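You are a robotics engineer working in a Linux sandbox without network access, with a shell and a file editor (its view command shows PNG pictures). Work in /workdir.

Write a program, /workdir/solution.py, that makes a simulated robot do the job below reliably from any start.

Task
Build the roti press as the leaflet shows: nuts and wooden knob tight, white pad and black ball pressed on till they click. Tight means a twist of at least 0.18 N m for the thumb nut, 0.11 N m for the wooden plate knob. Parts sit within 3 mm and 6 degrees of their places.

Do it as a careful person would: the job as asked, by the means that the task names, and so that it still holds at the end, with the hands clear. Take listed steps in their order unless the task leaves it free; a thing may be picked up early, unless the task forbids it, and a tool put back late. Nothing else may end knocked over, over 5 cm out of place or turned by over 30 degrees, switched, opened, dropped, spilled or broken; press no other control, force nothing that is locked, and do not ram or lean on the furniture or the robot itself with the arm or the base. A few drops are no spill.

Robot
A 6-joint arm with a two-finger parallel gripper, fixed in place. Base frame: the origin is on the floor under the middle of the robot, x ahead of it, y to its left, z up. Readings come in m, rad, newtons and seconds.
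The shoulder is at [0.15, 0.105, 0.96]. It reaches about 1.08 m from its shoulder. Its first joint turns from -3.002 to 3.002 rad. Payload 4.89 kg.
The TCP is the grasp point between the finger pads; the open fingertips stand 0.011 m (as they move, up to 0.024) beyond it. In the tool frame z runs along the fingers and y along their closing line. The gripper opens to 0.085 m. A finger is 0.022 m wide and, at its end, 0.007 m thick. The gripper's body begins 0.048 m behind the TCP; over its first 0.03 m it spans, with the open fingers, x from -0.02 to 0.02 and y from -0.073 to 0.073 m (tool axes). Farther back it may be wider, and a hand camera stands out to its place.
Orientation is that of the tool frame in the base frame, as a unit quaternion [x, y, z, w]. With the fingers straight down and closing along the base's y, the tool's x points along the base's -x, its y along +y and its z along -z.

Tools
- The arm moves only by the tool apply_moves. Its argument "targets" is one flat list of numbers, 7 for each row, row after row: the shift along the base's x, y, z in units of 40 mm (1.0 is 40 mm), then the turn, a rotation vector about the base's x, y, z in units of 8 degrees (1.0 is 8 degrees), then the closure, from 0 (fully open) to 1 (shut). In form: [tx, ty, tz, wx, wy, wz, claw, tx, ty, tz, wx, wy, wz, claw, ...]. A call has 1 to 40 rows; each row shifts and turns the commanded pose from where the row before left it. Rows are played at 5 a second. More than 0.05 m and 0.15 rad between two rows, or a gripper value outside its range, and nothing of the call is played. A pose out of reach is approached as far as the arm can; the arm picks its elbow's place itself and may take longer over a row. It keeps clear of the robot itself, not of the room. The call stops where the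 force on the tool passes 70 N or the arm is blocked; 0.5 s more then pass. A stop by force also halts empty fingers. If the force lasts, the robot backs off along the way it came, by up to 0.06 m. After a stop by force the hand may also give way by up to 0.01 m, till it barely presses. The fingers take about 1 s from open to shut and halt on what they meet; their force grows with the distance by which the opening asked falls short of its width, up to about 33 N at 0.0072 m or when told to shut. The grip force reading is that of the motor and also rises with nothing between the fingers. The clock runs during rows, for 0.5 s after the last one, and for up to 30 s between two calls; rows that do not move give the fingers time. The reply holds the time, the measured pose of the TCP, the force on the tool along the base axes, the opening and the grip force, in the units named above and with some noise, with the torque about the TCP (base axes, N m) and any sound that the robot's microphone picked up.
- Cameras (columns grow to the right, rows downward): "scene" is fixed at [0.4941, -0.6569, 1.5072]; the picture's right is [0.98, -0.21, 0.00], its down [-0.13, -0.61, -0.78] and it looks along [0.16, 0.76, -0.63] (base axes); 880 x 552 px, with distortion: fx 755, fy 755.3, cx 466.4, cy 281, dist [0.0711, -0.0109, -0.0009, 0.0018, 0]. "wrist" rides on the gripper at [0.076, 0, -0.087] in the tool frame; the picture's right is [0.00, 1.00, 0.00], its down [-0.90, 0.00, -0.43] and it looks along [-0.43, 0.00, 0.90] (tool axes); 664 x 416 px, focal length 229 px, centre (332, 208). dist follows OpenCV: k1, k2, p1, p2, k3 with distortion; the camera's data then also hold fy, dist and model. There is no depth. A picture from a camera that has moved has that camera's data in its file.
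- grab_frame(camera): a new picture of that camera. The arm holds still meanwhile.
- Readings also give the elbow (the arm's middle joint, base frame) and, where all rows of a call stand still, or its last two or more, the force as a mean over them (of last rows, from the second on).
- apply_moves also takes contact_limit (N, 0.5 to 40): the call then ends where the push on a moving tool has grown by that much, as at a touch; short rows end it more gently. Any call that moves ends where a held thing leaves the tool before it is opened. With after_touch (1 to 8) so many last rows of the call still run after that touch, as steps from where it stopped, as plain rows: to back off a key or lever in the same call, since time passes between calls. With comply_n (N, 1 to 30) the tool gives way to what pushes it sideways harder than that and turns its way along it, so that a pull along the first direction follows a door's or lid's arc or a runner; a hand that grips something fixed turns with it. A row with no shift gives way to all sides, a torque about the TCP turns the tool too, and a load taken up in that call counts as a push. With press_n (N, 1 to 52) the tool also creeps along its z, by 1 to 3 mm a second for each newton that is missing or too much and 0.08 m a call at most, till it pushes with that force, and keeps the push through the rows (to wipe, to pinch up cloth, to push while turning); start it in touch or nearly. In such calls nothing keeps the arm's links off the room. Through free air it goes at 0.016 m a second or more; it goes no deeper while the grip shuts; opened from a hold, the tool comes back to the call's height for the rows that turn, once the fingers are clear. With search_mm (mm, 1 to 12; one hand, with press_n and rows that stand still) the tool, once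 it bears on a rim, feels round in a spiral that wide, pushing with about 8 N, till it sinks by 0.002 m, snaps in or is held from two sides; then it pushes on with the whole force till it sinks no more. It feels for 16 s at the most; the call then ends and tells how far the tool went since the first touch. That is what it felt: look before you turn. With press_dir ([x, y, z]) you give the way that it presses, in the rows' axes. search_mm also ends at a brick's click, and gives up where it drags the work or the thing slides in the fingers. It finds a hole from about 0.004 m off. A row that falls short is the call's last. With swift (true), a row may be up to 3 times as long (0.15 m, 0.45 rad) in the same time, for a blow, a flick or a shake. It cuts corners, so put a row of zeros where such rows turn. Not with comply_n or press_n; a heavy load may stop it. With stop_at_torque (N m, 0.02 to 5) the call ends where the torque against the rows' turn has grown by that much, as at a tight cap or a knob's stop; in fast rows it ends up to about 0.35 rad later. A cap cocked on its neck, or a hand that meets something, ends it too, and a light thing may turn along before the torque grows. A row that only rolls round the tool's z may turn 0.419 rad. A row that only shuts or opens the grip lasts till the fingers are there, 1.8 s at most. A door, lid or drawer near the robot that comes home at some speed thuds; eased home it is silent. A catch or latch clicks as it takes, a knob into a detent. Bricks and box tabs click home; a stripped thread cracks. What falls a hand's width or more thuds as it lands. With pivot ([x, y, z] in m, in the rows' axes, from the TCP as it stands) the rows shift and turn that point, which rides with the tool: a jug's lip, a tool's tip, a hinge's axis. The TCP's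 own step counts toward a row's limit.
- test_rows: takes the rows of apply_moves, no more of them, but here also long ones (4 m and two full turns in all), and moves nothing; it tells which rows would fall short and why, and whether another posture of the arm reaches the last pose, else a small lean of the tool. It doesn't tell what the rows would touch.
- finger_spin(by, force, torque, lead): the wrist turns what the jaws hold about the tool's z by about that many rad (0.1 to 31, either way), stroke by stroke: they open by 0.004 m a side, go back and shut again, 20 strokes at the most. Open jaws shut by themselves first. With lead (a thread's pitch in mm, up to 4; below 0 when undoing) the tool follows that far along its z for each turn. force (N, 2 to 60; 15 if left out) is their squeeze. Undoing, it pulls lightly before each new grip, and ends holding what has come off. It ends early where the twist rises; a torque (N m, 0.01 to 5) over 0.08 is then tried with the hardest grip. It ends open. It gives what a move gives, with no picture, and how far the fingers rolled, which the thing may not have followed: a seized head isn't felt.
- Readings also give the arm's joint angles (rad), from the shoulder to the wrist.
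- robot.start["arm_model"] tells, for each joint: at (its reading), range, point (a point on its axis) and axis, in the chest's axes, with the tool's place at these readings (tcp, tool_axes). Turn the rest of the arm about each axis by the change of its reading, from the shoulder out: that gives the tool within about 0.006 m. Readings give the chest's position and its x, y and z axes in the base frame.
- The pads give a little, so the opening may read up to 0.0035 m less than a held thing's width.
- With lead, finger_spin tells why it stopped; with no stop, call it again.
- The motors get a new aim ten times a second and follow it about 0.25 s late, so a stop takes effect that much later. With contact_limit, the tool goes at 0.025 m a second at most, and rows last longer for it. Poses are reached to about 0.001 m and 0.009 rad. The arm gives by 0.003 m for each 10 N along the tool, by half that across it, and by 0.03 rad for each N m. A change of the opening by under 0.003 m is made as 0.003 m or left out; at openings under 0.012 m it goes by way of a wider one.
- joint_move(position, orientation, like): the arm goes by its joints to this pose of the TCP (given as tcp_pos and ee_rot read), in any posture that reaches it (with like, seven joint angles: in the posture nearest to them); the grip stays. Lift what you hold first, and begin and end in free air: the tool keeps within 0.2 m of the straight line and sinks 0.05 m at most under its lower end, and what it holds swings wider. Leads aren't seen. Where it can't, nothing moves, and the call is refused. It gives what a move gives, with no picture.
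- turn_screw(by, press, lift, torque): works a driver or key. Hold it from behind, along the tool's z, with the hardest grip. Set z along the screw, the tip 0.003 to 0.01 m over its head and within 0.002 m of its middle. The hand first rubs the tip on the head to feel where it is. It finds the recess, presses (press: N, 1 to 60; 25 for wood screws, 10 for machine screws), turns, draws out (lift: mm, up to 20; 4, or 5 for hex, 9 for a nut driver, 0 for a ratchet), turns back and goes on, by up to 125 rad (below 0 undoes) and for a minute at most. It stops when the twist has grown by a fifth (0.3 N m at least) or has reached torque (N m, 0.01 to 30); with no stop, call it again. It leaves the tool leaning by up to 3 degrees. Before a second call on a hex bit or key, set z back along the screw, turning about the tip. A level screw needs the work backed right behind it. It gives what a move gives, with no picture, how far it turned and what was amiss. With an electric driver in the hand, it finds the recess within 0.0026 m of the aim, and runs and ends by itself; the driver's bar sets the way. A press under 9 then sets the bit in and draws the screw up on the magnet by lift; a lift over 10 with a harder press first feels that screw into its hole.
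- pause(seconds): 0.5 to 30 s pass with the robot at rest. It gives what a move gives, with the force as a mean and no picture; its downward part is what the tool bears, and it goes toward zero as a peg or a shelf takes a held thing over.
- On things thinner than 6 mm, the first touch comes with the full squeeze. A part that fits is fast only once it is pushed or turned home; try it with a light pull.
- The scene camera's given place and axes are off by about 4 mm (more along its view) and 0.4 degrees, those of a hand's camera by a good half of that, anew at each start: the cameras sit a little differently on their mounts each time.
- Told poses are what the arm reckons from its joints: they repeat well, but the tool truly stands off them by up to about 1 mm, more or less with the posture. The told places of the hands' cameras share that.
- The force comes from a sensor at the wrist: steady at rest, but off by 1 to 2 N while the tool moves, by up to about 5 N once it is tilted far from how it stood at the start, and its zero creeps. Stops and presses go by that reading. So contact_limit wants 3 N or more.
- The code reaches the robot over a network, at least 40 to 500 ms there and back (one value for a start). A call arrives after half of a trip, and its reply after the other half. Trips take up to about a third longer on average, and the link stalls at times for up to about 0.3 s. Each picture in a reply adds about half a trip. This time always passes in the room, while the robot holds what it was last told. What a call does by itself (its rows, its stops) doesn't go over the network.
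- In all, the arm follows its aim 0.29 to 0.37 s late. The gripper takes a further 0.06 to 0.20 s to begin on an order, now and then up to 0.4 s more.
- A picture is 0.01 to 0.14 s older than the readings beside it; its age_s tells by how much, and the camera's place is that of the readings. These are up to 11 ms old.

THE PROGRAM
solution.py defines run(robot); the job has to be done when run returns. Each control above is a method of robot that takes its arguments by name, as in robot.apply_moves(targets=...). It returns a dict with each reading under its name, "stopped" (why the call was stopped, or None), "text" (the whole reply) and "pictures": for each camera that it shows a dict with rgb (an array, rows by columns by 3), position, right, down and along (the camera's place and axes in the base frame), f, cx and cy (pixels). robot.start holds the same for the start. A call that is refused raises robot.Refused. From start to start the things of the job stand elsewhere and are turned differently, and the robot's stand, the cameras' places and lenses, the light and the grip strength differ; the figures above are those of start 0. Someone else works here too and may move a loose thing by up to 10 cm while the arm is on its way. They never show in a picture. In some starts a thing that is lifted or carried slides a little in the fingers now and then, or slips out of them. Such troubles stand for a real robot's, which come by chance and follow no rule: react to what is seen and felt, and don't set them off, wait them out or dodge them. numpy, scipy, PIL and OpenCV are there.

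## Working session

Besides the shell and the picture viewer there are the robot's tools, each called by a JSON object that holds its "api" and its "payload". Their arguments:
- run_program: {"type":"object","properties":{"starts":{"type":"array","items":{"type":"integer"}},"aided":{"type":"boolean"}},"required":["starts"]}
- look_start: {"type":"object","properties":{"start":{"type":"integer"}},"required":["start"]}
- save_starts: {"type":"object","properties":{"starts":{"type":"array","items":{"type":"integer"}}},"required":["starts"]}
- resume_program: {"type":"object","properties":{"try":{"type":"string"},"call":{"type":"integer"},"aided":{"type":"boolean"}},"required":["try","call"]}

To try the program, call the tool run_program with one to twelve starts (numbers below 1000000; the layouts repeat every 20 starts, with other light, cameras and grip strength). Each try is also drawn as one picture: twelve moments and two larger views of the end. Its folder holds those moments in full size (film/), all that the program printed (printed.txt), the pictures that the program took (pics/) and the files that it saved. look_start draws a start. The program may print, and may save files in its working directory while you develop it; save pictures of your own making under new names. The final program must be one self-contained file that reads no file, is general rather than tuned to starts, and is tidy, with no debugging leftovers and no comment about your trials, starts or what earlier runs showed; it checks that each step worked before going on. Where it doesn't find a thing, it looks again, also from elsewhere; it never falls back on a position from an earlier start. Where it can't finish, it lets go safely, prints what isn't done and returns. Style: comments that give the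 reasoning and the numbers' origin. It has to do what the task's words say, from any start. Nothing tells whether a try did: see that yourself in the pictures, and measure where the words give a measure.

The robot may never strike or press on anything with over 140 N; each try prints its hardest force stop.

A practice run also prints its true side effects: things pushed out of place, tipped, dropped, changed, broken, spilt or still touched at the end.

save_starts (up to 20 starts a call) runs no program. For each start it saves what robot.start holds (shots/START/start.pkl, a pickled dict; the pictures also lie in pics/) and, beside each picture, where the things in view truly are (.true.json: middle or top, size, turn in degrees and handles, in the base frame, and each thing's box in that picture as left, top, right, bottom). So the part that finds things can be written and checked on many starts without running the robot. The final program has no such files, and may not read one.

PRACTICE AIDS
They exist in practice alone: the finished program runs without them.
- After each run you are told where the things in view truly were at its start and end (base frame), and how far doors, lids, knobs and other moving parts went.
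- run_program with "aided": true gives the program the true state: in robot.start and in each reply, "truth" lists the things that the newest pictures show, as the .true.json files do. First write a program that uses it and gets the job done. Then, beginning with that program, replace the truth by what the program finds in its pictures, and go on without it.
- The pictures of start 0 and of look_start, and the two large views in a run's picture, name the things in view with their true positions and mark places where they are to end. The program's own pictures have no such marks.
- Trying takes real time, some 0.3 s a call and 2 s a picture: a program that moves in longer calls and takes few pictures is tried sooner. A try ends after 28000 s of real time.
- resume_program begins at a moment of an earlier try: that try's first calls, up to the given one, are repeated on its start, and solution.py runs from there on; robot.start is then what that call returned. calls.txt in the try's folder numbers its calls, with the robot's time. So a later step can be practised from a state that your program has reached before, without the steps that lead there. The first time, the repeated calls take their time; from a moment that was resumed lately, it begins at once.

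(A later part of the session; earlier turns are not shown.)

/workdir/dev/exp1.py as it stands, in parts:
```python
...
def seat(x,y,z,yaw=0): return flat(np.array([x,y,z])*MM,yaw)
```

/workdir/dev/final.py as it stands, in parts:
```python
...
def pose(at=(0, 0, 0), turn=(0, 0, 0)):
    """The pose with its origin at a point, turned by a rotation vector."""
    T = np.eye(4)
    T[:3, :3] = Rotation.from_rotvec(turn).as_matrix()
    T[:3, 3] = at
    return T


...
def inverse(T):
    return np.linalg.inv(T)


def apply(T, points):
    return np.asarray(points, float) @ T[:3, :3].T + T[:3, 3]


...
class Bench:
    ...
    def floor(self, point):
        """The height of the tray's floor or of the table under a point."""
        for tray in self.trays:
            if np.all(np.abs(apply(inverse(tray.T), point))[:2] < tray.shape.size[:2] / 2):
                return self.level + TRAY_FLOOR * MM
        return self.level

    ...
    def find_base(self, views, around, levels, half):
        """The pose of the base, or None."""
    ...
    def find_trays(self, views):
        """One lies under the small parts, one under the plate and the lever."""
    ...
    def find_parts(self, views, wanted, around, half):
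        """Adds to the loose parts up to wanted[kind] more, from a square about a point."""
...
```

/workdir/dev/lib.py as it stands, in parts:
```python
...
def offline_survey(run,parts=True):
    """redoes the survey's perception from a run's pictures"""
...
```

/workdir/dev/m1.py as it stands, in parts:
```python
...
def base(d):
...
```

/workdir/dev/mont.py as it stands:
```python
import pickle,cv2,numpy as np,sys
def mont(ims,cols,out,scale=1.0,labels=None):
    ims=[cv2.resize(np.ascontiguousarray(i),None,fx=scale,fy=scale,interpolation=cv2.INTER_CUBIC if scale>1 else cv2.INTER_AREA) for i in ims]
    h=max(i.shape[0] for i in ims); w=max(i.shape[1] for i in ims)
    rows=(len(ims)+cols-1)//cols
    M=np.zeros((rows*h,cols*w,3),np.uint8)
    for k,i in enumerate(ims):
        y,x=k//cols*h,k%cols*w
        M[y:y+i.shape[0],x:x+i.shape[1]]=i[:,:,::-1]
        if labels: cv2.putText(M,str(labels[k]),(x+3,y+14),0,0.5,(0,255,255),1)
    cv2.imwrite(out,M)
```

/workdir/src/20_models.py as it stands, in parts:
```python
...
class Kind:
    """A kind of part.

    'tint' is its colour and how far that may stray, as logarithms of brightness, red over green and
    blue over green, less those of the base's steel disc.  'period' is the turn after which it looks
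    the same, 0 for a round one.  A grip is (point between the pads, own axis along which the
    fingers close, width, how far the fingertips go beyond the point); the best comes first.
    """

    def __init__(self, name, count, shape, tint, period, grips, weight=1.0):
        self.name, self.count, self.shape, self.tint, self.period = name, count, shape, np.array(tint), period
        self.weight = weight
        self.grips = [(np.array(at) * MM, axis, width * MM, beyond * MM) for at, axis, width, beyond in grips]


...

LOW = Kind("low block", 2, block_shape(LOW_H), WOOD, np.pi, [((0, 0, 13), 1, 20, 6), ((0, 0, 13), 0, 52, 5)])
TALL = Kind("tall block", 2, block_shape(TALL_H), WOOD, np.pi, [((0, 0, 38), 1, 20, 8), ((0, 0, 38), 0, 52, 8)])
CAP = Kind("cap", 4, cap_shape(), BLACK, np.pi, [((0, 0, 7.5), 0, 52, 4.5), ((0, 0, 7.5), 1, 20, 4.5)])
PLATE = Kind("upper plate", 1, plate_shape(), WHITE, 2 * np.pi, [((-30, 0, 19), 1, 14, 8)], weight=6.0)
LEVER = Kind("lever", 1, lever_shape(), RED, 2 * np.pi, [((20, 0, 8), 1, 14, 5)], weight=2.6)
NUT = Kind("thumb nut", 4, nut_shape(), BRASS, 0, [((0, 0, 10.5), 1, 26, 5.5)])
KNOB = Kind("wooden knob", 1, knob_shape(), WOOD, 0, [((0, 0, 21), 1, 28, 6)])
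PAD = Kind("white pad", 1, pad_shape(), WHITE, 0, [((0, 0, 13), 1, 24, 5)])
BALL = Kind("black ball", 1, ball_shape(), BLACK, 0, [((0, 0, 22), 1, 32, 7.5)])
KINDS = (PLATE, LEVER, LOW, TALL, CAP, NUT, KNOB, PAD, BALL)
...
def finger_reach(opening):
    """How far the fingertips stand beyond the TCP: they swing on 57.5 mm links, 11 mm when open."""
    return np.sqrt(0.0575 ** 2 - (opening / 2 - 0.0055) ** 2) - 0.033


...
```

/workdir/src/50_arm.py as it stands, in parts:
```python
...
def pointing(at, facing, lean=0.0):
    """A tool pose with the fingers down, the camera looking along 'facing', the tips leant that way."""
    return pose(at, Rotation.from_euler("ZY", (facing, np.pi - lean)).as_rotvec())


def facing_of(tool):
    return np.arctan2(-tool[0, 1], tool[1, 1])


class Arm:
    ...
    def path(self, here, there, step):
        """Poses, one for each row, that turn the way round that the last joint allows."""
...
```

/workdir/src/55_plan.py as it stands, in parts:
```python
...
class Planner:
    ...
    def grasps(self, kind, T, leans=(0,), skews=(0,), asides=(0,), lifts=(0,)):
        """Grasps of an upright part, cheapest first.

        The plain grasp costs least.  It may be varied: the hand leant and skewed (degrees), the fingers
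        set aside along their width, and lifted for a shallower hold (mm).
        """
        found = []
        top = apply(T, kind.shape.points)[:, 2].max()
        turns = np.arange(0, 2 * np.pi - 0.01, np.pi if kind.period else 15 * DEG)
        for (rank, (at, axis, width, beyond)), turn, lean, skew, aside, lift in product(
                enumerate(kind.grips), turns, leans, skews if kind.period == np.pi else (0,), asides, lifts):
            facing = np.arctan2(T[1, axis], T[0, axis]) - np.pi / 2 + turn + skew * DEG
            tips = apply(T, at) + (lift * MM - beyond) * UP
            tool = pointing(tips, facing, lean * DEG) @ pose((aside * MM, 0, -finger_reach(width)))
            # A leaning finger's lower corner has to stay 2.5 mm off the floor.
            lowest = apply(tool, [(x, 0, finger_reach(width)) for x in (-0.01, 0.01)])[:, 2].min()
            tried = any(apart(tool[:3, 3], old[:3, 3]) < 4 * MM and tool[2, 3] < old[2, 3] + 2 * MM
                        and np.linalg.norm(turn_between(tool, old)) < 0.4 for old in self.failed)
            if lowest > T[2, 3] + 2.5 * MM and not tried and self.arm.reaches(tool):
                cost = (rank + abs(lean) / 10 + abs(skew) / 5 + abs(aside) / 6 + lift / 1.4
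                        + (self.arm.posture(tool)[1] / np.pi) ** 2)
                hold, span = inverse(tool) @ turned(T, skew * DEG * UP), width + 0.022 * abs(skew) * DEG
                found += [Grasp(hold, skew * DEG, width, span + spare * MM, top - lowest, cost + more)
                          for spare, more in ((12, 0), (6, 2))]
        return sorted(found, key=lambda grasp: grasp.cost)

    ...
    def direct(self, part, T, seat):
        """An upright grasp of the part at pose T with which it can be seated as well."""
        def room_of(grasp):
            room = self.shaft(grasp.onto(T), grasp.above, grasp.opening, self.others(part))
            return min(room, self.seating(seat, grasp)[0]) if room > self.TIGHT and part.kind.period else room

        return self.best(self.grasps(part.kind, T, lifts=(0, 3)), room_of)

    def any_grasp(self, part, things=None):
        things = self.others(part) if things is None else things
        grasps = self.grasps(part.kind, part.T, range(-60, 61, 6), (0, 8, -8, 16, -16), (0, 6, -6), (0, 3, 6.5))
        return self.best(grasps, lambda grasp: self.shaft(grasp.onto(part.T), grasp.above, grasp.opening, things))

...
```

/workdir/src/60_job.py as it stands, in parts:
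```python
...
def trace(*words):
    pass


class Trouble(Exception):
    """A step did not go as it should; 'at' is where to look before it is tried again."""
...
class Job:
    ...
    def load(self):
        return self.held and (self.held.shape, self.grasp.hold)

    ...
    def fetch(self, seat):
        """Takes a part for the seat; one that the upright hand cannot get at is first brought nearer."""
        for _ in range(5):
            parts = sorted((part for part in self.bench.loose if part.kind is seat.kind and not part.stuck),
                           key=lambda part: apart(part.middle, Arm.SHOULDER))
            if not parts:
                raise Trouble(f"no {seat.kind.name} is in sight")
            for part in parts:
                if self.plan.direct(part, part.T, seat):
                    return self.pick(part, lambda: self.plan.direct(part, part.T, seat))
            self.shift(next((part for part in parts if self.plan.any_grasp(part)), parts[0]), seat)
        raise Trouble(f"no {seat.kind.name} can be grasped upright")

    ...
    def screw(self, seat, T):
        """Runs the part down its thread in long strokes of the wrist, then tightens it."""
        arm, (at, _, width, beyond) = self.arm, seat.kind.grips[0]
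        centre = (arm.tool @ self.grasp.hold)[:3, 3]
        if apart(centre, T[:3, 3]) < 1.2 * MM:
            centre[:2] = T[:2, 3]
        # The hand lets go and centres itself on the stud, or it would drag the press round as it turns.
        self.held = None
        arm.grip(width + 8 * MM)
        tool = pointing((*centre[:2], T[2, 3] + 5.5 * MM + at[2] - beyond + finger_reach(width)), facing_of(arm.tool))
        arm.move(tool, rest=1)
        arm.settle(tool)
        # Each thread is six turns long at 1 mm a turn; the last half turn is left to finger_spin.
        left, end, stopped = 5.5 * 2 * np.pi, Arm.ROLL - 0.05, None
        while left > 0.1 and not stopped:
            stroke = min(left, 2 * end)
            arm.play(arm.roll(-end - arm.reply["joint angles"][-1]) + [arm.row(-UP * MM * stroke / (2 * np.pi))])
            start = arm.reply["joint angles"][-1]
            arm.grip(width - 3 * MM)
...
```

View /workdir/v/m.png

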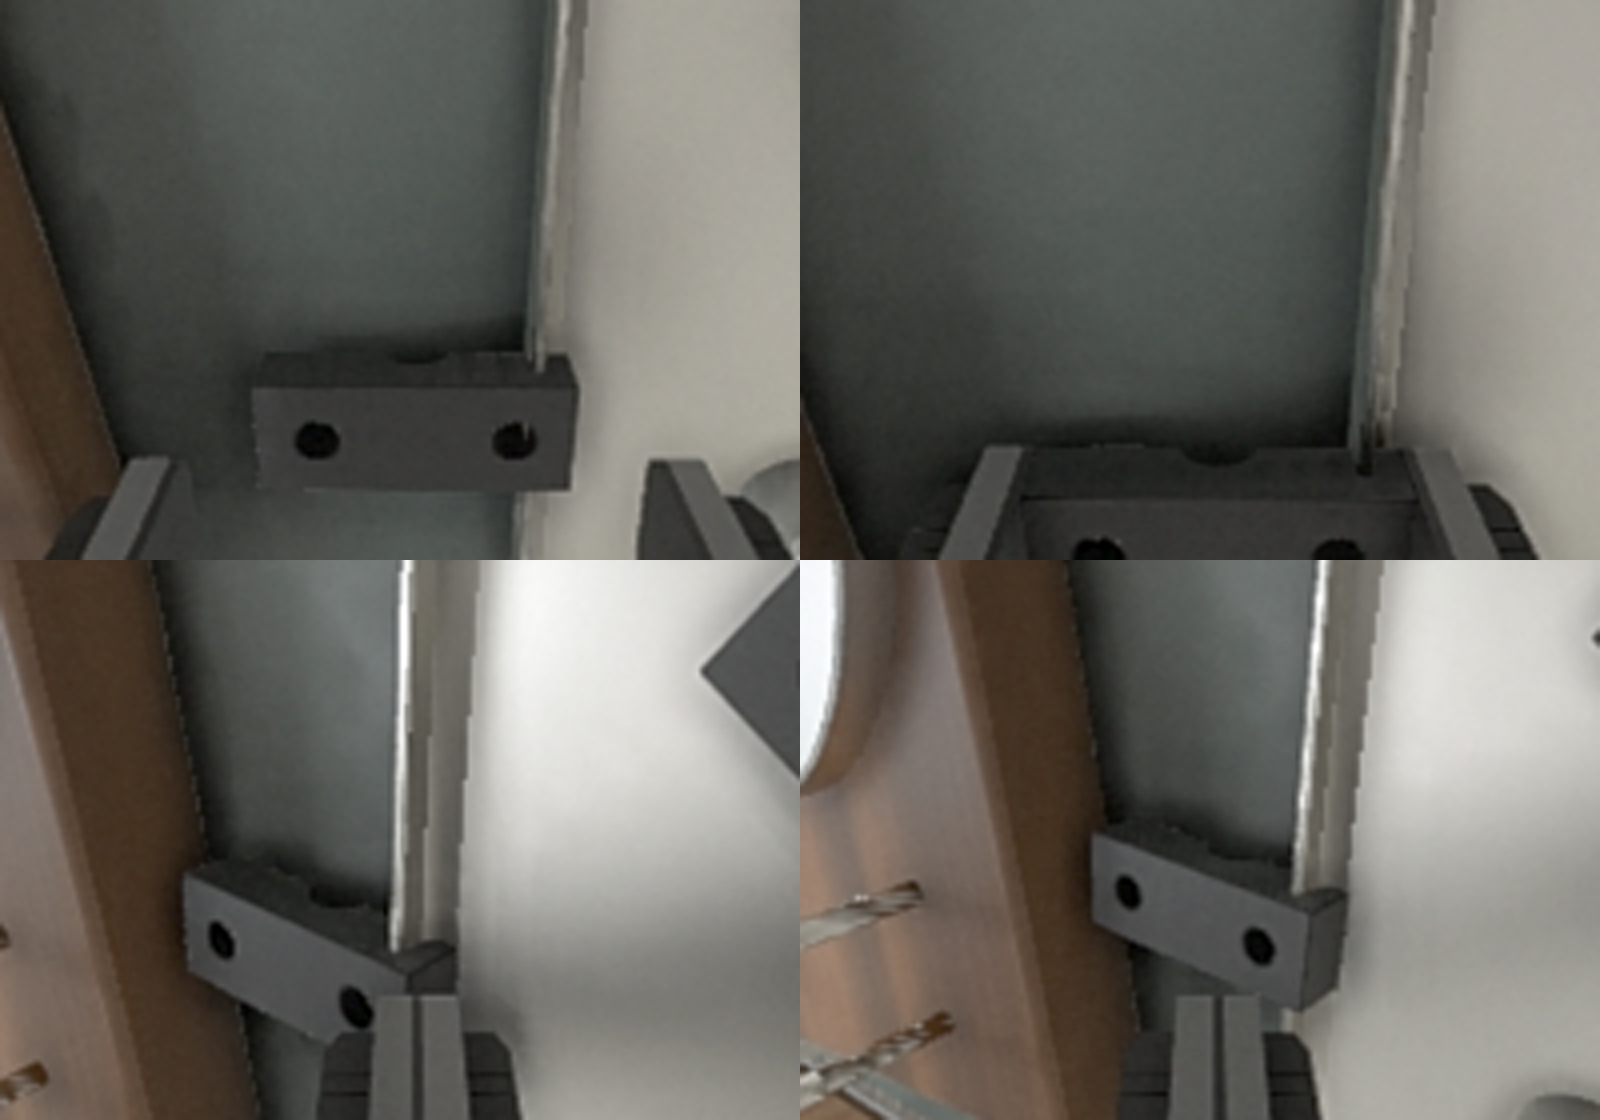

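```bash
cd /workdir && for r in 010_start5 011_start5; do echo $r; grep -n 'overhead cap' runs/$r/trace.txt | cut -c1-100; done; sed -n '/overhead cap .68[0-9]/,+32p' runs/011_start5/trace.txt | sed 's/apply_ //; s/{.d.: //' | cut -c1-170 | head -60
```

```text
010_start5
011_start5
125:    overhead cap [687.1 84.0 745.8 | 132.7 t0.0] 0.83 [-0.36 -0.23  0.  ]
    overhead cap [687.1 84.0 745.8 | 132.7 t0.0] 0.83 [-0.36 -0.23  0.  ]
#88 '6:[-52.44 -48.36 -43.39]/[-0.02 -0.26  0.61]/c0.25'} t213 [687.7  84.1 791.8] F [-0.11  0.33 -0.29] M [-0.09  0.02  0.  ] w64.0/0
#89 grab_frame {'camera': 'wrist'}
    both [687.1 84.0 746.2 | 132.7 t0.0] 0.87 over floor 5.67 cost 0.07
#90 {'contact_limit': 6, 'd': '3:[  0.02  -0.31 -21.9 ]/[ 0.02  0.26 -0.09]/c0.25'} t216 [688.2  84.1 769.6] F [0.  0.3 0.3] M [-0.05  0.    0.02] w64.0/0
#91 '3:[0. 0. 0.]/[0. 0. 0.]/c1.00'} t218 [688.3  84.  769.9] F [0.09 0.2  0.49] M [-0.06 -0.03  0.01] w52.1/29
#92 grab_frame {'camera': 'wrist'}
    gripped [-0.35  0.05  0.  ] 0.76 hold [ 0.37  0.39 23.89] seen [-0.  0.  0.] 0.76
#93 '2:[ 0.  0. 22.]/[0. 0. 0.]/c1.00'} t220 [687.5  84.4 791.2] F [ 0.1  0.1 -5.5] M [ 0.26  0.49 -0.02] w52.1/30
#94 '19:[-92.89  64.52  85.14]/[ -0.78  -0.24 -81.12]/c1.00'} t225 [595.1 148.9 877. ] F [-1.65  1.19 -2.18] M [ 0.31 -0.34 -0.26] w53.1/30
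#95 grab_frame {'camera': 'wrist'}
    in hand [ 0.    0.   -0.18] 0.29 was 0.76
    set down cap [692.4 125.5 740.5 | 46.5 t0.0]
#96 '11:[ 98.35 -24.29 -52.12]/[ 0.56 -0.22 -4.42]/c1.00'} t229 [695.6 124.6 833.6] F [-0.01  0.62 16.68] M [-0.03  0.02  0.03] w52.1/30
#97 {'contact_limit': 5, 'd': '4:[ -2.15   0.01 -78.72]/[ 0.67 -0.27 -0.4 ]/c1.00'} t231 [695.8 124.3 828.3] F [1.3 0.1 5.4] M [ 0.08  0.02 -0.02] w52.1/29 stopped in row
    touch [ 2.35 -0.31 63.42]
#98 '1:[ 0.  0. 30.]/[0. 0. 0.]/c1.00'} t232 [693.5 124.7 854.7] F [ 0.  -0.8 -5.1] M [ 0.6  -0.35 -0.03] w52.5/30
    TROUBLE something lies on the spot
    === step 3 cap
#99 '15:[ 87.85 -53.39  79.29]/[-0.5  -0.16 54.15]/c1.00'} t237 [781.4  71.3 934. ] F [-0.64 -0.04 -3.57] M [ 0.04  0.19 -0.24] w52.7/30
#100 grab_frame {'camera': 'wrist'}
#101 '6:[-82.3   55.09  -0.67]/[ 0.46  0.04 -0.03]/c1.00'} t240 [699.4 126.2 933.9] F [ 0.23 -0.35 -3.35] M [ 0.02 -0.1  -0.02] w52.7/30
#102 grab_frame {'camera': 'wrist'}
#103 '6:[54.46 82.74 -0.14]/[-0.13  0.1  -0.25]/c1.00'} t243 [753.8 209.1 933.9] F [-0.26 -0.06 -2.67] M [-0.34  0.   -0.48] w52.7/30
#104 grab_frame {'camera': 'wrist'}
    base again [642.7 250.7 740.5 | 51.0 t0.0] 0.82
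    stock black ball:0.80 lever:0.73 cap:0.36 wooden knob:0.36 cap:0.35 cap:0.35 missing ['white pad']
#105 '15:[-238.49 -279.85  136.13]/[  0.12  -0.01 -19.65]/c1.00'} t248 [ 522.2  -62.9 1067.2] F [ 0.1  0.3 -0.2] M [-0.04  0.03 -0.02] w2.7/1 heard: thud, thud, thud, thu
    TROUBLE the cap slipped out of the fingers
    === step 3 cap
#106 '10:[  65.58  -79.61 -133.64]/[-0.32  0.37  0.25]/c0.00'} t251 [ 587.7 -142.1  933.3] F [ 0.3  -0.05 -0.07] M [-0.03  0.    0.  ] w84.8/0
#107 grab_frame {'camera': 'wrist'}
#108 '6:[-59.58  78.19   0.26]/[ 0.01  0.11 -0.33]/c0.00'} t254 [528.5 -64.4 934. ] F [-0.14  0.47 -0.24] M [-0.02  0.07  0.01] w84.8/0
```

```bash
cd /workdir && python3 - <<'E'
def edit(p,*pairs):
    s=open(p).read()
    for a,b in pairs:
        assert s.count(a)==1,(a,s.count(a))
        s=s.replace(a,b)
    open(p,'w').write(s)
edit('src/20_models.py',
('[((0, 0, 13), 1, 20, 6), ((0, 0, 13), 0, 52, 5)]','[((0, 0, 13), 1, 20, 9), ((0, 0, 13), 0, 52, 9)]'),
('[((0, 0, 38), 1, 20, 8), ((0, 0, 38), 0, 52, 8)]','[((0, 0, 38), 1, 20, 10), ((0, 0, 38), 0, 52, 10)]'),
('[((0, 0, 7.5), 0, 52, 4.5), ((0, 0, 7.5), 1, 20, 4.5)]','[((0, 0, 7.5), 0, 52, 5.4), ((0, 0, 7.5), 1, 20, 5.4)]'),
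('[((20, 0, 8), 1, 14, 5)]','[((20, 0, 8), 1, 14, 5.9)]'),
('[((0, 0, 10.5), 1, 26, 5.5)]','[((0, 0, 10.5), 1, 26, 8.4)]'),
('[((0, 0, 21), 1, 28, 6)]','[((0, 0, 21), 1, 28, 11)]'),
('[((0, 0, 13), 1, 24, 5)]','[((0, 0, 13), 1, 24, 9)]'),
('[((0, 0, 22), 1, 32, 7.5)]','[((0, 0, 22), 1, 32, 13)]'),
('''    fingers close, width, how far the fingertips go beyond the point); the best comes first.
''','''    fingers close, width, how far the fingertips go beyond the point); the best comes first.  The
    grips are as deep as may be, so that a part that slides some way is still held.
'''))
edit('src/55_plan.py',
("has to stay 2.5 mm off the floor.","has to stay 2 mm off the floor, and 3.4 mm under the part's top."),
("if lowest > T[2, 3] + 2.5 * MM and not tried","if T[2, 3] + 2 * MM < lowest < top - 3.4 * MM and not tried"),
("lift / 1.4","lift / 2"),
("lifts=(0, 3))","lifts=(0, 3, 6))"),
("(0, 6, -6), (0, 3, 6.5))","(0, 6, -6), (0, 3, 7.3, 9.3))"))
edit('src/60_job.py',
("arm, (at, _, width, beyond) = self.arm, seat.kind.grips[0]","arm, (at, _, width, _) = self.arm, seat.kind.grips[0]"),
("        tool = pointing((*centre[:2], T[2, 3] + 5.5 * MM + at[2] - beyond + finger_reach(width)), facing_of(arm.tool))\n",
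 "        # The part stands 6 mm up on its thread, so fingertips at the height of its seated head's middle span the head.\n"
 "        tool = pointing((*centre[:2], T[2, 3] + at[2] + finger_reach(width)), facing_of(arm.tool))\n"),
('''            if not parts:
                raise Trouble(f"no {seat.kind.name} is in sight")
''','''            if not parts:
                raise Trouble(f"no {seat.kind.name} that can be taken is in sight")
'''))
E
time (python3 dev/t_plan.py 0 1 2 3 4 5 6 7 8 9 > /tmp/a.txt 2>&1 & python3 dev/t_plan.py 10 11 12 13 14 15 16 17 18 19 > /tmp/b.txt 2>&1; wait); cat /tmp/a.txt /tmp/b.txt | grep -o 'start.*\|set down [a-z ]*\|TROUBLE.*\|Error.*\|out of reach.*' | tr '\n' ';' | sed 's/cpu \([0-9]*\);/cpu \1\n/g; s/set down //g'
```

```text
low block ;tall block ;cap ;thumb nut ;thumb nut ;start 0 done 17 sim 865 cpu 61
start 1 done 17 sim 794 cpu 12
cap ;start 2 done 17 sim 795 cpu 19
tall block ;cap ;thumb nut ;start 3 done 17 sim 837 cpu 34
cap ;cap ;start 4 done 17 sim 828 cpu 39
low block ;tall block ;thumb nut ;start 5 done 17 sim 839 cpu 26
thumb nut ;start 6 done 17 sim 806 cpu 16
cap ;start 7 done 17 sim 806 cpu 18
tall block ;cap ;start 8 done 17 sim 820 cpu 19
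start 9 done 17 sim 790 cpu 6
lever ;start 10 done 17 sim 813 cpu 19
low block ;cap ;start 11 done 17 sim 818 cpu 28
low block ;start 12 done 17 sim 810 cpu 19
cap ;start 13 done 17 sim 812 cpu 17
cap ;thumb nut ;start 14 done 17 sim 834 cpu 43
tall block ;thumb nut ;start 15 done 17 sim 826 cpu 36
tall block ;cap ;thumb nut ;start 16 done 17 sim 836 cpu 24
tall block ;thumb nut ;start 17 done 17 sim 822 cpu 15
tall block ;start 18 done 17 sim 804 cpu 12
tall block ;thumb nut ;start 19 done 17 sim 831 cpu 15
real	4m12.576s
user	7m28.035s
sys	0m0.333s
```

{"api": "run_program", "payload": {"starts": [20,24,25,38,39,43,46,47,50,51,54,55], "aided": true}}

```text
start 20: the program ran to its end; ended at 1470 s after 521 calls; force stops 0; side effects: none; picture: runs/017_start20/film.png
truly, at the start (base frame, m): roti press base middle [0.597, 0.222, 0.792], turned 161.0 degrees; upper press plate middle [0.31, 0.46, 0.757], turned -136.0 degrees; press lever middle [0.416, 0.423, 0.757], turned 44.0 degrees; low bearing block middle [0.822, 0.105, 0.754], turned -48.0 degrees; bearing cap middle [0.734, 0.017, 0.75], turned -42.0 degrees; low bearing block middle [0.921, -0.008, 0.754], turned -171.0 degrees; bearing cap middle [0.789, -0.038, 0.75], turned -44.0 degrees; tall bearing block middle [1.0, 0.199, 0.764], turned -90.0 degrees; bearing cap middle [0.77, 0.083, 0.75], turned -29.0 degrees; tall bearing block middle [0.943, 0.044, 0.768], turned 136.0 degrees; bearing cap middle [0.833, 0.006, 0.75], turned -48.0 degrees; thumb nut middle [0.844, -0.093, 0.751], turned 135.0 degrees; thumb nut middle [0.888, -0.05, 0.751], turned 135.0 degrees; thumb nut middle [1.092, 0.104, 0.747], turned -165.0 degrees; thumb nut middle [0.984, 0.007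, 0.751], turned 49.0 degrees; pressure pad middle [0.69, -0.027, 0.754], turned 135.0 degrees
truly, at the end (base frame, m): roti press base middle [0.594, 0.221, 0.792], turned 162.0 degrees; upper press plate middle [0.615, 0.215, 0.797], turned 162.0 degrees; press lever middle [0.603, 0.217, 0.826], turned 162.0 degrees; low bearing block middle [0.683, 0.14, 0.782], turned -18.0 degrees; bearing cap middle [0.683, 0.139, 0.799], turned -18.0 degrees; low bearing block middle [0.714, 0.234, 0.782], turned 162.0 degrees; bearing cap middle [0.714, 0.235, 0.799], turned -17.0 degrees; tall bearing block middle [0.505, 0.301, 0.796], turned -18.0 degrees; bearing cap middle [0.505, 0.301, 0.827], turned -18.0 degrees; tall bearing block middle [0.475, 0.207, 0.796], turned 162.0 degrees; bearing cap middle [0.474, 0.207, 0.827], turned -18.0 degrees; thumb nut middle [0.699, 0.135, 0.813], turned 131.0 degrees; thumb nut middle [0.729, 0.23, 0.813], turned 65.0 degrees; thumb nut middle [0.501, 0.299, 0.847], turned -139.0 degrees; thumb nut middle [0.459, 0.212, 0.841], turned -50.0 degrees; pressure pad middle [0.594, 0.221, 0.802], turned 117.0 degrees
trying again: the thumb nut did not go on
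trying again: the thumb nut did not go on
trying again: the thumb nut did not go on
trying again: the thumb nut did not go on
stopped: the thumb nut did not go on
not fitted: thumb nut, black ball
real 2861 cpu 141 sim 1469 calls 521

start 24: the simulator could not run this start; take another

start 25: the simulator could not run this start; take another

start 38: the simulator could not run this start; take another

start 39: the simulator could not run this start; take another

start 43: the program did not end by itself; ended at 55 s after 29 calls; force stops 0; side effects: none; picture: runs/017_start43/film.png
truly, at the start (base frame, m): roti press base middle [0.643, 0.332, 0.792], turned -38.0 degrees; upper press plate middle [0.311, 0.561, 0.757], turned -145.0 degrees; press lever middle [0.41, 0.508, 0.757], turned 35.0 degrees; low bearing block middle [0.822, 0.175, 0.754], turned -48.0 degrees; bearing cap middle [0.588, 0.191, 0.746], turned 108.0 degrees; low bearing block middle [0.87, 0.112, 0.754], turned 166.0 degrees; bearing cap middle [0.789, 0.033, 0.75], turned -44.0 degrees; tall bearing block middle [0.866, 0.219, 0.768], turned -44.0 degrees; bearing cap middle [0.742, 0.124, 0.75], turned -46.0 degrees; tall bearing block middle [0.966, 0.237, 0.764], turned 165.0 degrees; bearing cap middle [0.833, 0.076, 0.75], turned -48.0 degrees; thumb nut middle [0.844, -0.023, 0.751], turned 135.0 degrees; thumb nut middle [0.888, 0.021, 0.751], turned 135.0 degrees; thumb nut middle [0.974, 0.08, 0.751], turned -118.0 degrees; thumb nut middle [0.995, 0.124, 0.751], turned 143.0 degrees; pressure pad middle [0.69, 0.044, 0.754], turned 135.0 degrees
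truly, at the end (base frame, m): roti press base middle [0.643, 0.332, 0.792], turned -38.0 degrees; upper press plate middle [0.311, 0.561, 0.757], turned -145.0 degrees; press lever middle [0.41, 0.508, 0.757], turned 35.0 degrees; low bearing block middle [0.822, 0.175, 0.754], turned -48.0 degrees; bearing cap middle [0.588, 0.191, 0.746], turned 108.0 degrees; low bearing block middle [0.87, 0.112, 0.754], turned 166.0 degrees; bearing cap middle [0.789, 0.033, 0.75], turned -44.0 degrees; tall bearing block middle [0.866, 0.219, 0.768], turned -44.0 degrees; bearing cap middle [0.742, 0.124, 0.75], turned -46.0 degrees; tall bearing block middle [0.966, 0.237, 0.764], turned 165.0 degrees; bearing cap middle [0.833, 0.076, 0.75], turned -48.0 degrees; thumb nut middle [0.844, -0.023, 0.751], turned 135.0 degrees; thumb nut middle [0.888, 0.021, 0.751], turned 135.0 degrees; thumb nut middle [0.974, 0.08, 0.751], turned -118.0 degrees; thumb nut middle [0.995, 0.124, 0.751], turned 143.0 degrees; pressure pad middle [0.69, 0.044, 0.754], turned 135.0 degrees

start 46: the program ran to its end; ended at 1261 s after 479 calls; force stops 0; side effects: none; picture: runs/017_start46/film.png
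truly, at the start (base frame, m): roti press base middle [0.529, 0.209, 0.792], turned -40.0 degrees; upper press plate middle [0.242, 0.464, 0.757], turned -132.0 degrees; press lever middle [0.35, 0.435, 0.757], turned 48.0 degrees; low bearing block middle [0.751, 0.105, 0.754], turned -48.0 degrees; bearing cap middle [0.677, 0.019, 0.75], turned 64.0 degrees; low bearing block middle [0.806, 0.049, 0.754], turned -46.0 degrees; bearing cap middle [0.718, -0.038, 0.75], turned -44.0 degrees; tall bearing block middle [0.87, 0.08, 0.768], turned -19.0 degrees; bearing cap middle [0.707, 0.061, 0.75], turned -46.0 degrees; tall bearing block middle [0.954, 0.168, 0.764], turned 23.0 degrees; bearing cap middle [0.762, 0.006, 0.75], turned -48.0 degrees; thumb nut middle [0.774, -0.093, 0.751], turned 135.0 degrees; thumb nut middle [0.817, -0.05, 0.751], turned 135.0 degrees; thumb nut middle [1.021, 0.197, 0.747], turned -97.0 degrees; thumb nut middle [0.908, -0.001, 0.751], turned -179.0 degrees; pressure pad middle [0.619, -0.027, 0.754], turned 135.0 degrees
truly, at the end (base frame, m): roti press base middle [0.528, 0.209, 0.792], turned -40.0 degrees; upper press plate middle [0.511, 0.222, 0.797], turned -40.0 degrees; press lever middle [0.523, 0.216, 0.826], turned -40.0 degrees; low bearing block middle [0.476, 0.319, 0.782], turned -40.0 degrees; bearing cap middle [0.476, 0.318, 0.799], turned 140.0 degrees; low bearing block middle [0.412, 0.241, 0.782], turned -40.0 degrees; bearing cap middle [0.645, 0.177, 0.827], turned -40.0 degrees; tall bearing block middle [0.645, 0.178, 0.796], turned -40.0 degrees; bearing cap middle [0.412, 0.241, 0.799], turned -40.0 degrees; tall bearing block middle [0.581, 0.101, 0.796], turned -40.0 degrees; bearing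 cap middle [0.581, 0.1, 0.827], turned -40.0 degrees; thumb nut middle [0.464, 0.329, 0.813], turned 101.0 degrees; thumb nut middle [0.4, 0.252, 0.813], turned 21.0 degrees; thumb nut middle [0.593, 0.09, 0.841], turned -75.0 degrees; thumb nut middle [0.657, 0.167, 0.841], turned 175.0 degrees; pressure pad middle [0.528, 0.208, 0.802], turned 94.0 degrees
real 2548 cpu 90 sim 1260 calls 479

start 47: the simulator could not run this start; take another

start 50: the simulator could not run this start; take another

start 51: the simulator could not run this start; take another

start 54: the simulator could not run this start; take another

start 55: the simulator could not run this start; take another
```

```bash
cd /workdir; ls runs | grep 017; cat runs/017_start43/printed.txt | tail -5; tail -4 runs/017_start43/trace.txt | cut -c1-200; free -m; python3 dev/anom.py runs/017_start20 runs/017_start46 | cut -c1-150
```

```text
017_start20
017_start24
017_start25
017_start38
017_start39
017_start43
017_start46
017_start47
017_start50
017_start51
017_start54
017_start55
#27 grab_frame {'camera': 'wrist'}
#28 apply_ {'d': '8:[ -25.95 -188.72   -0.22]/[  0.35  -0.23 -14.62]/c0.00'} t55 [ 765.1 -190.1 1070.3] F [-0.4  -0.08 -0.42] M [-0.07 -0.05 -0.02] w85.2/0
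#29 grab_frame {'camera': 'wrist'}
    stock black ball:0.80 upper plate:0.68 lever:0.66 missing []
               total        used        free      shared  buff/cache   available
Mem:            3984         345        3675          13         175        3639
Swap:              0           0           0
runs/017_start20
    5 thumb nut | screwed -0.00 [-0.46  0.37  2.45]
    6 thumb nut | screwed -0.00 [-0.67  0.05  2.13]
    7 wooden knob | screwed 0.00 [ 0.03 -0.6   4.9 ]
    8 white pad | both [691.4 -28.1 742.2 | 0.0 t0.0] 0.65 over floor -1.88 cost 0.03
    10 tall block | in hand [-0.03  0.03 12.04] 0.88 was 0.80
    12 cap | in hand [ 0.   -0.    2.47] 0.91 was 0.89
    14 thumb nut | screwed -0.00 [-0.7   0.35  2.18]
    15 thumb nut | in hand [-0.   -0.02 -3.13] 0.84 was 0.78
    15 thumb nut | touch [ 0.09  0.16 11.67]
    15 thumb nut | search [ 0.8   0.23 12.65]
    15 thumb nut | search [-2.    0.57  8.31]
    15 thumb nut | search [-2.33  0.64  8.23]
    15 thumb nut | TROUBLE the thumb nut did not go on
    15 thumb nut | touch [ 0.34 -0.28 12.49]
    15 thumb nut | search [ 0.14  0.33 12.15]
    15 thumb nut | search [-2.54  0.9   7.92]
    15 thumb nut | search [-2.33  0.75  7.59]
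    15 thumb nut | TROUBLE the thumb nut did not go on
    15 thumb nut | touch [-0.26 -0.18 11.95]
    15 thumb nut | search [-0.46 -0.25 11.75]
    15 thumb nut | search [-2.96  0.37  7.47]
    15 thumb nut | search [-2.44  0.51  8.42]
    15 thumb nut | TROUBLE the thumb nut did not go on
    15 thumb nut | touch [ 0.04 -0.13 12.87]
    15 thumb nut | search [-0.04  0.37 12.33]
    15 thumb nut | search [-2.85  0.97  8.18]
    15 thumb nut | search [-2.93  0.71  8.06]
    15 thumb nut | TROUBLE the thumb nut did not go on
    15 thumb nut | touch [ 0.26 -0.4  12.64]
    15 thumb nut | search [ 0.51 -0.05 12.72]
    15 thumb nut | search [-2.52  1.3   8.21]
    15 thumb nut | search [-2.83  0.81  8.1 ]
    15 thumb nut | TROUBLE the thumb nut did not go on
runs/017_start46
    0 low block | touch [ 0.31 -0.02 43.12]
    0 low block | search [ 0.16  0.19 -0.7 ]
    5 thumb nut | screwed 0.00 [-0.62 -0.55  2.3 ]
    6 thumb nut | screwed 0.00 [-0.42 -0.45  2.76]
    7 wooden knob | screwed -0.00 [-1.97 -0.83  5.75]
    8 white pad | touch [-0.18  0.4   6.91]
    8 white pad | search [-0.08 -0.03  0.2 ]
    14 thumb nut | screwed -0.00 [-0.33 -0.16  2.64]
    15 thumb nut | screwed 0.00 [0.33 0.52 2.7 ]
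    16 black ball | both [729.8 -136.4 742.0 | 0.0 t0.0] 0.64 over floor -2.41 cost 0.04
    16 black ball | touch [-0.29  0.39  7.71]
    16 black ball | search [0.29 0.74 7.55]
    16 black ball | search [ 3.51  1.36 -0.95]
```

```bash
cd /workdir && sed -n '/step 15/,/touch/p' runs/017_start20/trace.txt | head -48 | sed 's/apply_ //; s/{.d.: //' | cut -c1-150; cat > /tmp/mem.py <<'E'
exec(open('/workdir/dev/lib.py').read())
import resource
print('import',resource.getrusage(0).ru_maxrss/1e3)
b,v,M=offline_survey('runs/017_start46',False); print('base',resource.getrusage(0).ru_maxrss/1e3)
b.find_base(v[:4],b.base.T[:3,3],[0.74],0.48); print('findbase',resource.getrusage(0).ru_maxrss/1e3)
b.find_parts(v,{k:k.count for k in KINDS},b.base.T[:3,3],0.8); print('parts',resource.getrusage(0).ru_maxrss/1e3)
b.find_trays(v); print('trays',resource.getrusage(0).ru_maxrss/1e3)
E
python3 /tmp/mem.py
```

```text
    === step 15 thumb nut
#435 '21:[ 612.67 -111.45  -20.58]/[ -6.77 -29.31  37.37]/c0.47'} t1238 [1075.   102.8  878.1] F [ 0.35  1.   -0.91] M [-0.1  -0.07 -0.11] w45.6/0
#436 grab_frame {'camera': 'wrist'}
    overhead thumb nut [1093.2 103.0 740.3 | 0.0 t0.0] 0.75 [ 0.03 -0.33  0.  ]
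#437 '6:[  8.28   1.25 -85.97]/[-0.01 -7.37 -5.54]/c0.55'} t1242 [1083.3  103.4  792.2] F [ 1.07  0.97 -0.65] M [-0.1   0.03 -0.13] w38.4/0
#438 grab_frame {'camera': 'wrist'}
    both [1093.1 102.9 740.0 | 0.0 t0.0] 0.76 over floor -0.13 cost 6.10
#439 {'contact_limit': 6, 'd': '3:[  0.     0.54 -24.22]/[0.18 0.11 0.18]/c0.55'} t1246 [1082.8  104.6  768. ] F [ 0.3  1.6 -0.5] M [-0.14 -0.05 -0.16
#440 '3:[0. 0. 0.]/[0. 0. 0.]/c1.00'} t1248 [1082.9  104.6  767.9] F [ 0.34  1.5  -0.86] M [-0.13 -0.07 -0.13] w25.2/31
#441 grab_frame {'camera': 'wrist'}
    gripped [1.27 0.26 0.  ] 0.80 hold [ 7.78 -0.15 29.  ] seen [-0.02  0.   -0.03] 0.80
#442 '2:[ 0.    0.   24.25]/[0. 0. 0.]/c1.00'} t1250 [1083.   104.6  792. ] F [ 0.4  0.8 -1. ] M [-0.06 -0.01 -0.1 ] w25.2/32
    load 0.40
    set down thumb nut [898.1 45.3 744.1 | -2.5 t0.0]
#443 '16:[-196.25  -57.46   40.03]/[ 0.01  0.01 -2.61]/c1.00'} t1255 [886.8  46.5 832.1] F [ 0.85  0.73 -0.92] M [-0.04  0.   -0.08] w25.2/31
#444 {'contact_limit': 5, 'd': '4:[ -0.05   0.64 -70.07]/[ 0.19  0.25 -0.14]/c1.00'} t1259 [886.9  47.4 771.7] F [-0.1  0.3  0.2] M [ 0.01 -0.11 -0.04
    touch [ 0.15  0.26 -0.33]
    === step 15 thumb nut
#468 '6:[ 73.51 -25.61  35.16]/[0.26 0.19 0.1 ]/c1.00'} t1315 [565.7 285.  916.1] F [-0.62  0.03 -0.1 ] M [-0.01 -0.17 -0.01] w24.8/31
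#469 grab_frame {'camera': 'wrist'}
    in hand [-0.   -0.01  0.01] 0.80 was 0.78
    carrier [0.2 0.8 0.0 | 0.2 t0.0] 0.77
    local [0.02 0.09 0.  ] 0.74
#470 '6:[-71.9   24.44 -40.09]/[-0.06  0.22  0.2 ]/c1.00'} t1318 [493.6 309.5 876.2] F [-0.54  0.9  -0.39] M [-0.1  -0.05  0.01] w24.8/31
#471 {'contact_limit': 4, 'd': '1:[  0.2   -0.06 -23.19]/[-0.36 -0.19 -0.27]/c1.00'} t1320 [494.2 309.2 868.5] F [-0.8 -0.1 -0.3] M [ 0.05 -0.13 -0.01
    touch [ 0.34 -0.28 12.49]
    === step 15 thumb nut
#480 '6:[ 74.03 -24.71  35.96]/[ 0.08  0.45 -0.02]/c1.00'} t1345 [565.4 284.9 917.4] F [-0.29  0.44 -0.59] M [-0.08 -0.1  -0.01] w24.8/31
#481 grab_frame {'camera': 'wrist'}
    in hand [-0.   -0.01 -0.7 ] 0.82 was 0.78
    carrier [0.5 0.2 0.0 | 0.2 t0.0] 0.76
    local [0.02 0.09 0.  ] 0.69
#482 '6:[-72.29  23.76 -41.25]/[-0.08  0.11  0.07]/c1.00'} t1348 [493.4 308.6 875.6] F [-0.22  0.79 -0.94] M [-0.1  0.   0. ] w24.8/31
#483 {'contact_limit': 4, 'd': '1:[ -0.29   0.06 -22.45]/[-0.19  0.13  0.07]/c1.00'} t1350 [492.8 308.4 868.1] F [0.6 0.9 1.4] M [-0.07  0.06 -0.02] w
    touch [-0.26 -0.18 11.95]
    === step 15 thumb nut
#492 '6:[ 73.74 -23.98  36.29]/[ 0.47  0.74 -0.04]/c1.00'} t1376 [564.2 285.4 916.2] F [-0.13  0.57  0.22] M [-0.13 -0.06 -0.02] w24.8/31
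#493 grab_frame {'camera': 'wrist'}
    in hand [-0.   -0.01 -0.42] 0.82 was 0.78
    carrier [-0.0 0.5 0.0 | 0.3 t0.0] 0.73
    local [0.   0.04 0.  ] 0.68
#494 '6:[-71.87  22.37 -41.27]/[-0.31  0.15  0.36]/c1.00'} t1379 [492.2 307.  875.2] F [-0.32 -0.12 -0.33] M [ 0.07 -0.01 -0.02] w24.8/31
#495 '2:[ 0.13  0.77 -0.27]/[-0.14 -0.23 -0.2 ]/c1.00'} t1381 [491.9 307.9 875. ] F [-0.1  0.3 -0.2] M [ 0.   -0.03  0.01] w24.8/31
#496 {'contact_limit': 4, 'd': '1:[  0.43  -0.13 -23.07]/[0.16 0.19 0.25]/c1.00'} t1383 [492.3 307.7 867.8] F [-0.3  0.2  0.7] M [ 0.   -0.1  -0.02] w
    touch [ 0.04 -0.13 12.87]
    === step 15 thumb nut
#505 '6:[ 74.11 -24.2   37.94]/[0.41 1.09 0.13]/c1.00'} t1409 [563.1 283.9 916.5] F [-0.22 -0.09 -0.71] M [ 0.02 -0.04 -0.01] w24.8/30
#506 grab_frame {'camera': 'wrist'}
import 85.476
base 312.16
findbase 312.16
parts 490.508
trays 490.508
```

```bash
cd /workdir && sed -n '/^#444/,/^#458/p' runs/017_start20/trace.txt | sed 's/apply_ //; s/{.d.: //' | cut -c1-150; python3 - <<'E'
import json
m=json.load(open('/workdir/runs/017_start20/meta.json'))
for n in m:
    if 444<int(n)<470: print(n,[round(x,4) for x in m[n]['tcp']],[(t['centre'],t['tilt']) for t in m[n]['truth'] if 'nut' in t['name'] and (abs(t['centre'][0]-m[n]['tcp'][0])<0.09)])
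E
```

```text
#444 {'contact_limit': 5, 'd': '4:[ -0.05   0.64 -70.07]/[ 0.19  0.25 -0.14]/c1.00'} t1259 [886.9  47.4 771.7] F [-0.1  0.3  0.2] M [ 0.01 -0.11 -0.04
    touch [ 0.15  0.26 -0.33]
#445 '1:[0. 0. 0.]/[0. 0. 0.]/c0.55'} t1261 [886.9  47.4 771.6] F [ 0.06  0.38 -0.57] M [-0.01 -0.09 -0.06] w38.4/0
#446 '5:[ 0.    0.   34.25]/[0. 0. 0.]/c0.55'} t1263 [886.9  47.5 805.8] F [ 0.61  0.91 -0.97] M [-0.09  0.01 -0.11] w38.4/0
#447 '8:[83.74 -3.79 28.61]/[ 1.67 35.75  0.15]/c0.47'} t1266 [970.5  43.5 834.5] F [-1.27 -0.05  0.  ] M [ 0.07 -0.1  -0.02] w45.2/0
#448 grab_frame {'camera': 'wrist'}
    overhead thumb nut [897.1 45.9 744.1 | -2.3 t0.0] 1.00 [-1.28  0.41  0.  ]
#449 '6:[-74.38   3.34 -39.44]/[-0.12 -0.11  0.29]/c0.55'} t1269 [895.8  46.4 795.2] F [-0.9   0.24 -0.49] M [ 0.01 -0.11  0.01] w38.4/0
#450 grab_frame {'camera': 'wrist'}
    both [897.1 45.8 743.6 | -2.3 t0.0] 0.92 over floor -0.55 cost 0.00
#451 {'contact_limit': 6, 'd': '3:[  0.62   0.38 -25.48]/[-0.23 -0.22 -0.17]/c0.55'} t1272 [896.6  46.7 769.6] F [-0.7 -0.4  0.7] M [ 0.05 -0.11 -0.01
#452 '3:[0. 0. 0.]/[0. 0. 0.]/c1.00'} t1275 [896.6  46.7 769.8] F [-0.55 -0.37  0.5 ] M [ 0.04 -0.11  0.  ] w25.2/31
#453 grab_frame {'camera': 'wrist'}
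    gripped [ 0.05 -0.42  0.  ] 0.73 hold [ 0.26 -0.03 26.28] seen [-0.    0.    0.07] 0.78
#454 '2:[ 0.   0.  24.9]/[0. 0. 0.]/c1.00'} t1277 [896.4  46.8 794.3] F [-0.3  0.6 -1. ] M [-0.07 -0.08 -0.01] w25.2/31
    load 0.80
#455 '20:[-330.68  237.77  122.77]/[  0.32  -0.17 -16.46]/c1.00'} t1283 [565.6 284.8 916.6] F [-0.82  0.11 -0.92] M [ 0.02 -0.06 -0.01] w24.8/30
#456 grab_frame {'camera': 'wrist'}
    in hand [-0.   -0.02 -3.13] 0.84 was 0.78
    carrier [0.2 -0.8 0.0 | 0.1 t0.0] 0.83
    local [-0.03  0.02  0.  ] 0.78
#457 '6:[-70.89  25.25 -39.27]/[-0.17  0.24 -0.12]/c1.00'} t1286 [494.9 309.4 877.6] F [-0.48  0.33 -0.33] M [ 0.01 -0.05  0.  ] w24.8/30
#458 '2:[-0.19  0.65 -0.27]/[-0.17  0.24 -0.12]/c1.00'} t1288 [494.6 310.5 877.4] F [-0.6 -0.1 -0.2] M [ 0.04 -0.1   0.  ] w24.8/30
448 [0.9705, 0.0435, 0.8345] [([0.896, 0.047, 0.751], 0)]
450 [0.8958, 0.0464, 0.7952] [([0.896, 0.047, 0.751], 0)]
453 [0.8966, 0.0467, 0.7698] [([0.896, 0.047, 0.752], 1)]
456 [0.5656, 0.2848, 0.9166] [([0.567, 0.284, 0.898], 0)]
460 [0.4949, 0.3102, 0.869] [([0.496, 0.31, 0.852], 4), ([0.462, 0.215, 0.841], 0)]
462 [0.4952, 0.3103, 0.8689] [([0.497, 0.31, 0.851], 4), ([0.462, 0.215, 0.841], 0)]
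464 [0.4923, 0.3109, 0.8649] [([0.494, 0.31, 0.847], 0), ([0.462, 0.216, 0.841], 0)]
466 [0.4921, 0.3105, 0.8646] [([0.494, 0.31, 0.847], 0), ([0.461, 0.215, 0.841], 0)]
469 [0.5657, 0.285, 0.9161] [([0.567, 0.284, 0.899], 0)]
```

```bash
cd /workdir && cat > dev/held.py <<'E'
exec(open('/workdir/dev/lib.py').read())
for run in sys.argv[1:]:
    if not os.path.exists(run+'/meta.json'): continue
    m=json.load(open(run+'/meta.json')); tr=open(run+'/trace.txt').read().split('\n')
    tag={}
    for i,l in enumerate(tr):
        if 'grab_frame' in l: tag[l.split()[0][1:]]=tr[i+1].strip() if tr[i+1].startswith(' ') else ''
    prev=None
    for n,d in m.items():
        if not tag.get(n,'').startswith(('gripped','in hand')) or not d['truth']: continue
        T=pose(d['tcp'],Rotation.from_quat(d['q']).as_rotvec())
        c=[(np.linalg.norm(apply(inverse(T),t['centre'])-[0,0,0.022]),t) for t in d['truth'] if 'base' not in t['name']]
        dist,t=min(c,key=lambda c:c[0])
        if dist>0.03: continue
        p=apply(inverse(T),t['centre'])*1e3; yaw=(t['yaw']-np.degrees(facing_of(T))+45)%90-45
        cur=np.r_[p,yaw,t['tilt']]
        if tag[n].startswith('gripped'): prev=cur; w=d['opening']
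        elif prev is not None:
            if (np.abs(cur-prev)[:3].max()>1.5 or cur[4]>1) and 'lever' not in t['name']: print(run[5:],n,t['name'],'moved',(cur-prev).round(1),'dw %.1f'%((d['opening']-w)*1e3),'read',tag[n].split('[')[1].split(']')[0].split()[2])
            prev=None
E
python3 dev/held.py runs/009* runs/011* runs/014* runs/015* runs/016* runs/017*; grep -h 'search_mm' runs/017_start20/trace.txt runs/016_start36/trace.txt | sed 's/.*w[0-9.]*\/[0-9]* //' | cut -c1-260 | head -14
```

```text
009_start1 55 low bearing block moved [-1.2 -0.8  2.1  0.4  0. ] dw 0.0 read -0.
009_start1 294 tall bearing block moved [-0.5 -0.7  5.8 -0.3  0. ] dw 0.0 read -0.
009_start6 39 low bearing block moved [ 0.2 -0.2  3.2 -0.4  0. ] dw 0.0 read 0.
009_start6 59 low bearing block moved [-0.4 -0.4  2.4  0.7  0. ] dw 0.0 read -0.
011_start5 95 bearing cap moved [-0.7  0.7  2.1  0.6 19. ] dw 1.0 read -0.18
014_start14 70 upper press plate moved [-0.8  0.3  6.2  0.4  2. ] dw 0.0 read 7.52
015_start35 37 low bearing block moved [ 0.4  0.6  4.2 -0.5  0. ] dw 0.0 read 4.42
015_start35 55 low bearing block moved [ 0.  -1.7  0.8 -0.4  0. ] dw 0.0 read 0.05
015_start35 89 bearing cap moved [ 0.3 -1.6  0.9 -0.1  0. ] dw 0.0 read 0.21
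015_start35 278 tall bearing block moved [-0.1  0.9  6.5 -0.3  1. ] dw 0.0 read 6.31
015_start35 305 tall bearing block moved [ 0.8  1.3  7.4 -0.5  0. ] dw 0.0 read 6.67
016_start21 69 upper press plate moved [ 0.1 -0.5  4.1  0.4  1. ] dw 0.0 read 5.86
016_start21 343 bearing cap moved [-0.3  0.6  2.5 -0.1  0. ] dw 0.0 read 3.03
016_start29 39 low bearing block moved [-0.2  0.1  2.6 -0.2  0. ] dw 0.0 read 2.51
016_start29 57 low bearing block moved [-0.2 -0.7  8.8 -0.2  2. ] dw 0.0 read 8.85
016_start33 39 low bearing block moved [-0.1  0.2  3.2  0.2  0. ] dw 0.0 read 2.77
016_start33 249 pressure pad moved [ 2.4 -0.3  0.5  1.2  0. ] dw 0.0 read 4.38
016_start36 39 low bearing block moved [-0.4  0.3  3.9  0.1  0. ] dw 0.0 read 4.11
016_start36 276 tall bearing block moved [-0.9  1.   4.5  0.2  0. ] dw 0.0 read 5.25
017_start20 310 tall bearing block moved [-0.1 -0.7 11.8  0.   0. ] dw 0.0 read 12.04
017_start20 342 bearing cap moved [-0.7 -0.1  2.  -0.5  0. ] dw 0.0 read 2.47
017_start20 456 thumb nut moved [-2.1 -0.6  0.8 -0.7 -1. ] dw -0.4 read -3.13
the tool went since the first touch: [-0.003, 0.0007, -0.004] stopped in row 6: it sank and bears again, or is held from two sides; the commanded pose is now the measured one
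the tool went since the first touch: [-0.0002, -0.0003, -0.0003] stopped in row 6: it sank and bears again, or is held from two sides; the commanded pose is now the measured one
the tool went since the first touch: [-0.0029, 0.0006, -0.0042] stopped in row 6: it sank and bears again, or is held from two sides; the commanded pose is now the measured one
the tool went since the first touch: [0.0, -0.0001, -0.0003] stopped in row 6: it sank and bears again, or is held from two sides; the commanded pose is now the measured one
the tool went since the first touch: [-0.0026, 0.0009, -0.004] stopped in row 6: it sank and bears again, or is held from two sides; the commanded pose is now the measured one
the tool went since the first touch: [0.0, -0.0001, -0.0003] stopped in row 6: it sank and bears again, or is held from two sides; the commanded pose is now the measured one
the tool went since the first touch: [-0.0031, 0.0007, -0.0041] stopped in row 6: it sank and bears again, or is held from two sides; the commanded pose is now the measured one
the tool went since the first touch: [0.0, -0.0001, -0.0003] stopped in row 6: it sank and bears again, or is held from two sides; the commanded pose is now the measured one
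the tool went since the first touch: [-0.0032, 0.001, -0.0042] stopped in row 6: it sank and bears again, or is held from two sides; the commanded pose is now the measured one
the tool went since the first touch: [-0.0001, -0.0001, -0.0002] stopped in row 6: it sank and bears again, or is held from two sides; the commanded pose is now the measured one
the tool went since the first touch: [-0.0015, -0.0009, 0.0001] stopped in row 6: it sank and bears again, or is held from two sides; the commanded pose is now the measured one
the tool went since the first touch: [-0.001, 0.0008, 0.0001] stopped in row 6: it sank and bears again, or is held from two sides; the commanded pose is now the measured one
the tool went since the first touch: [-0.0009, -0.0008, 0.0002] stopped in row 6: it sank and bears again, or is held from two sides; the commanded pose is now the measured one
```

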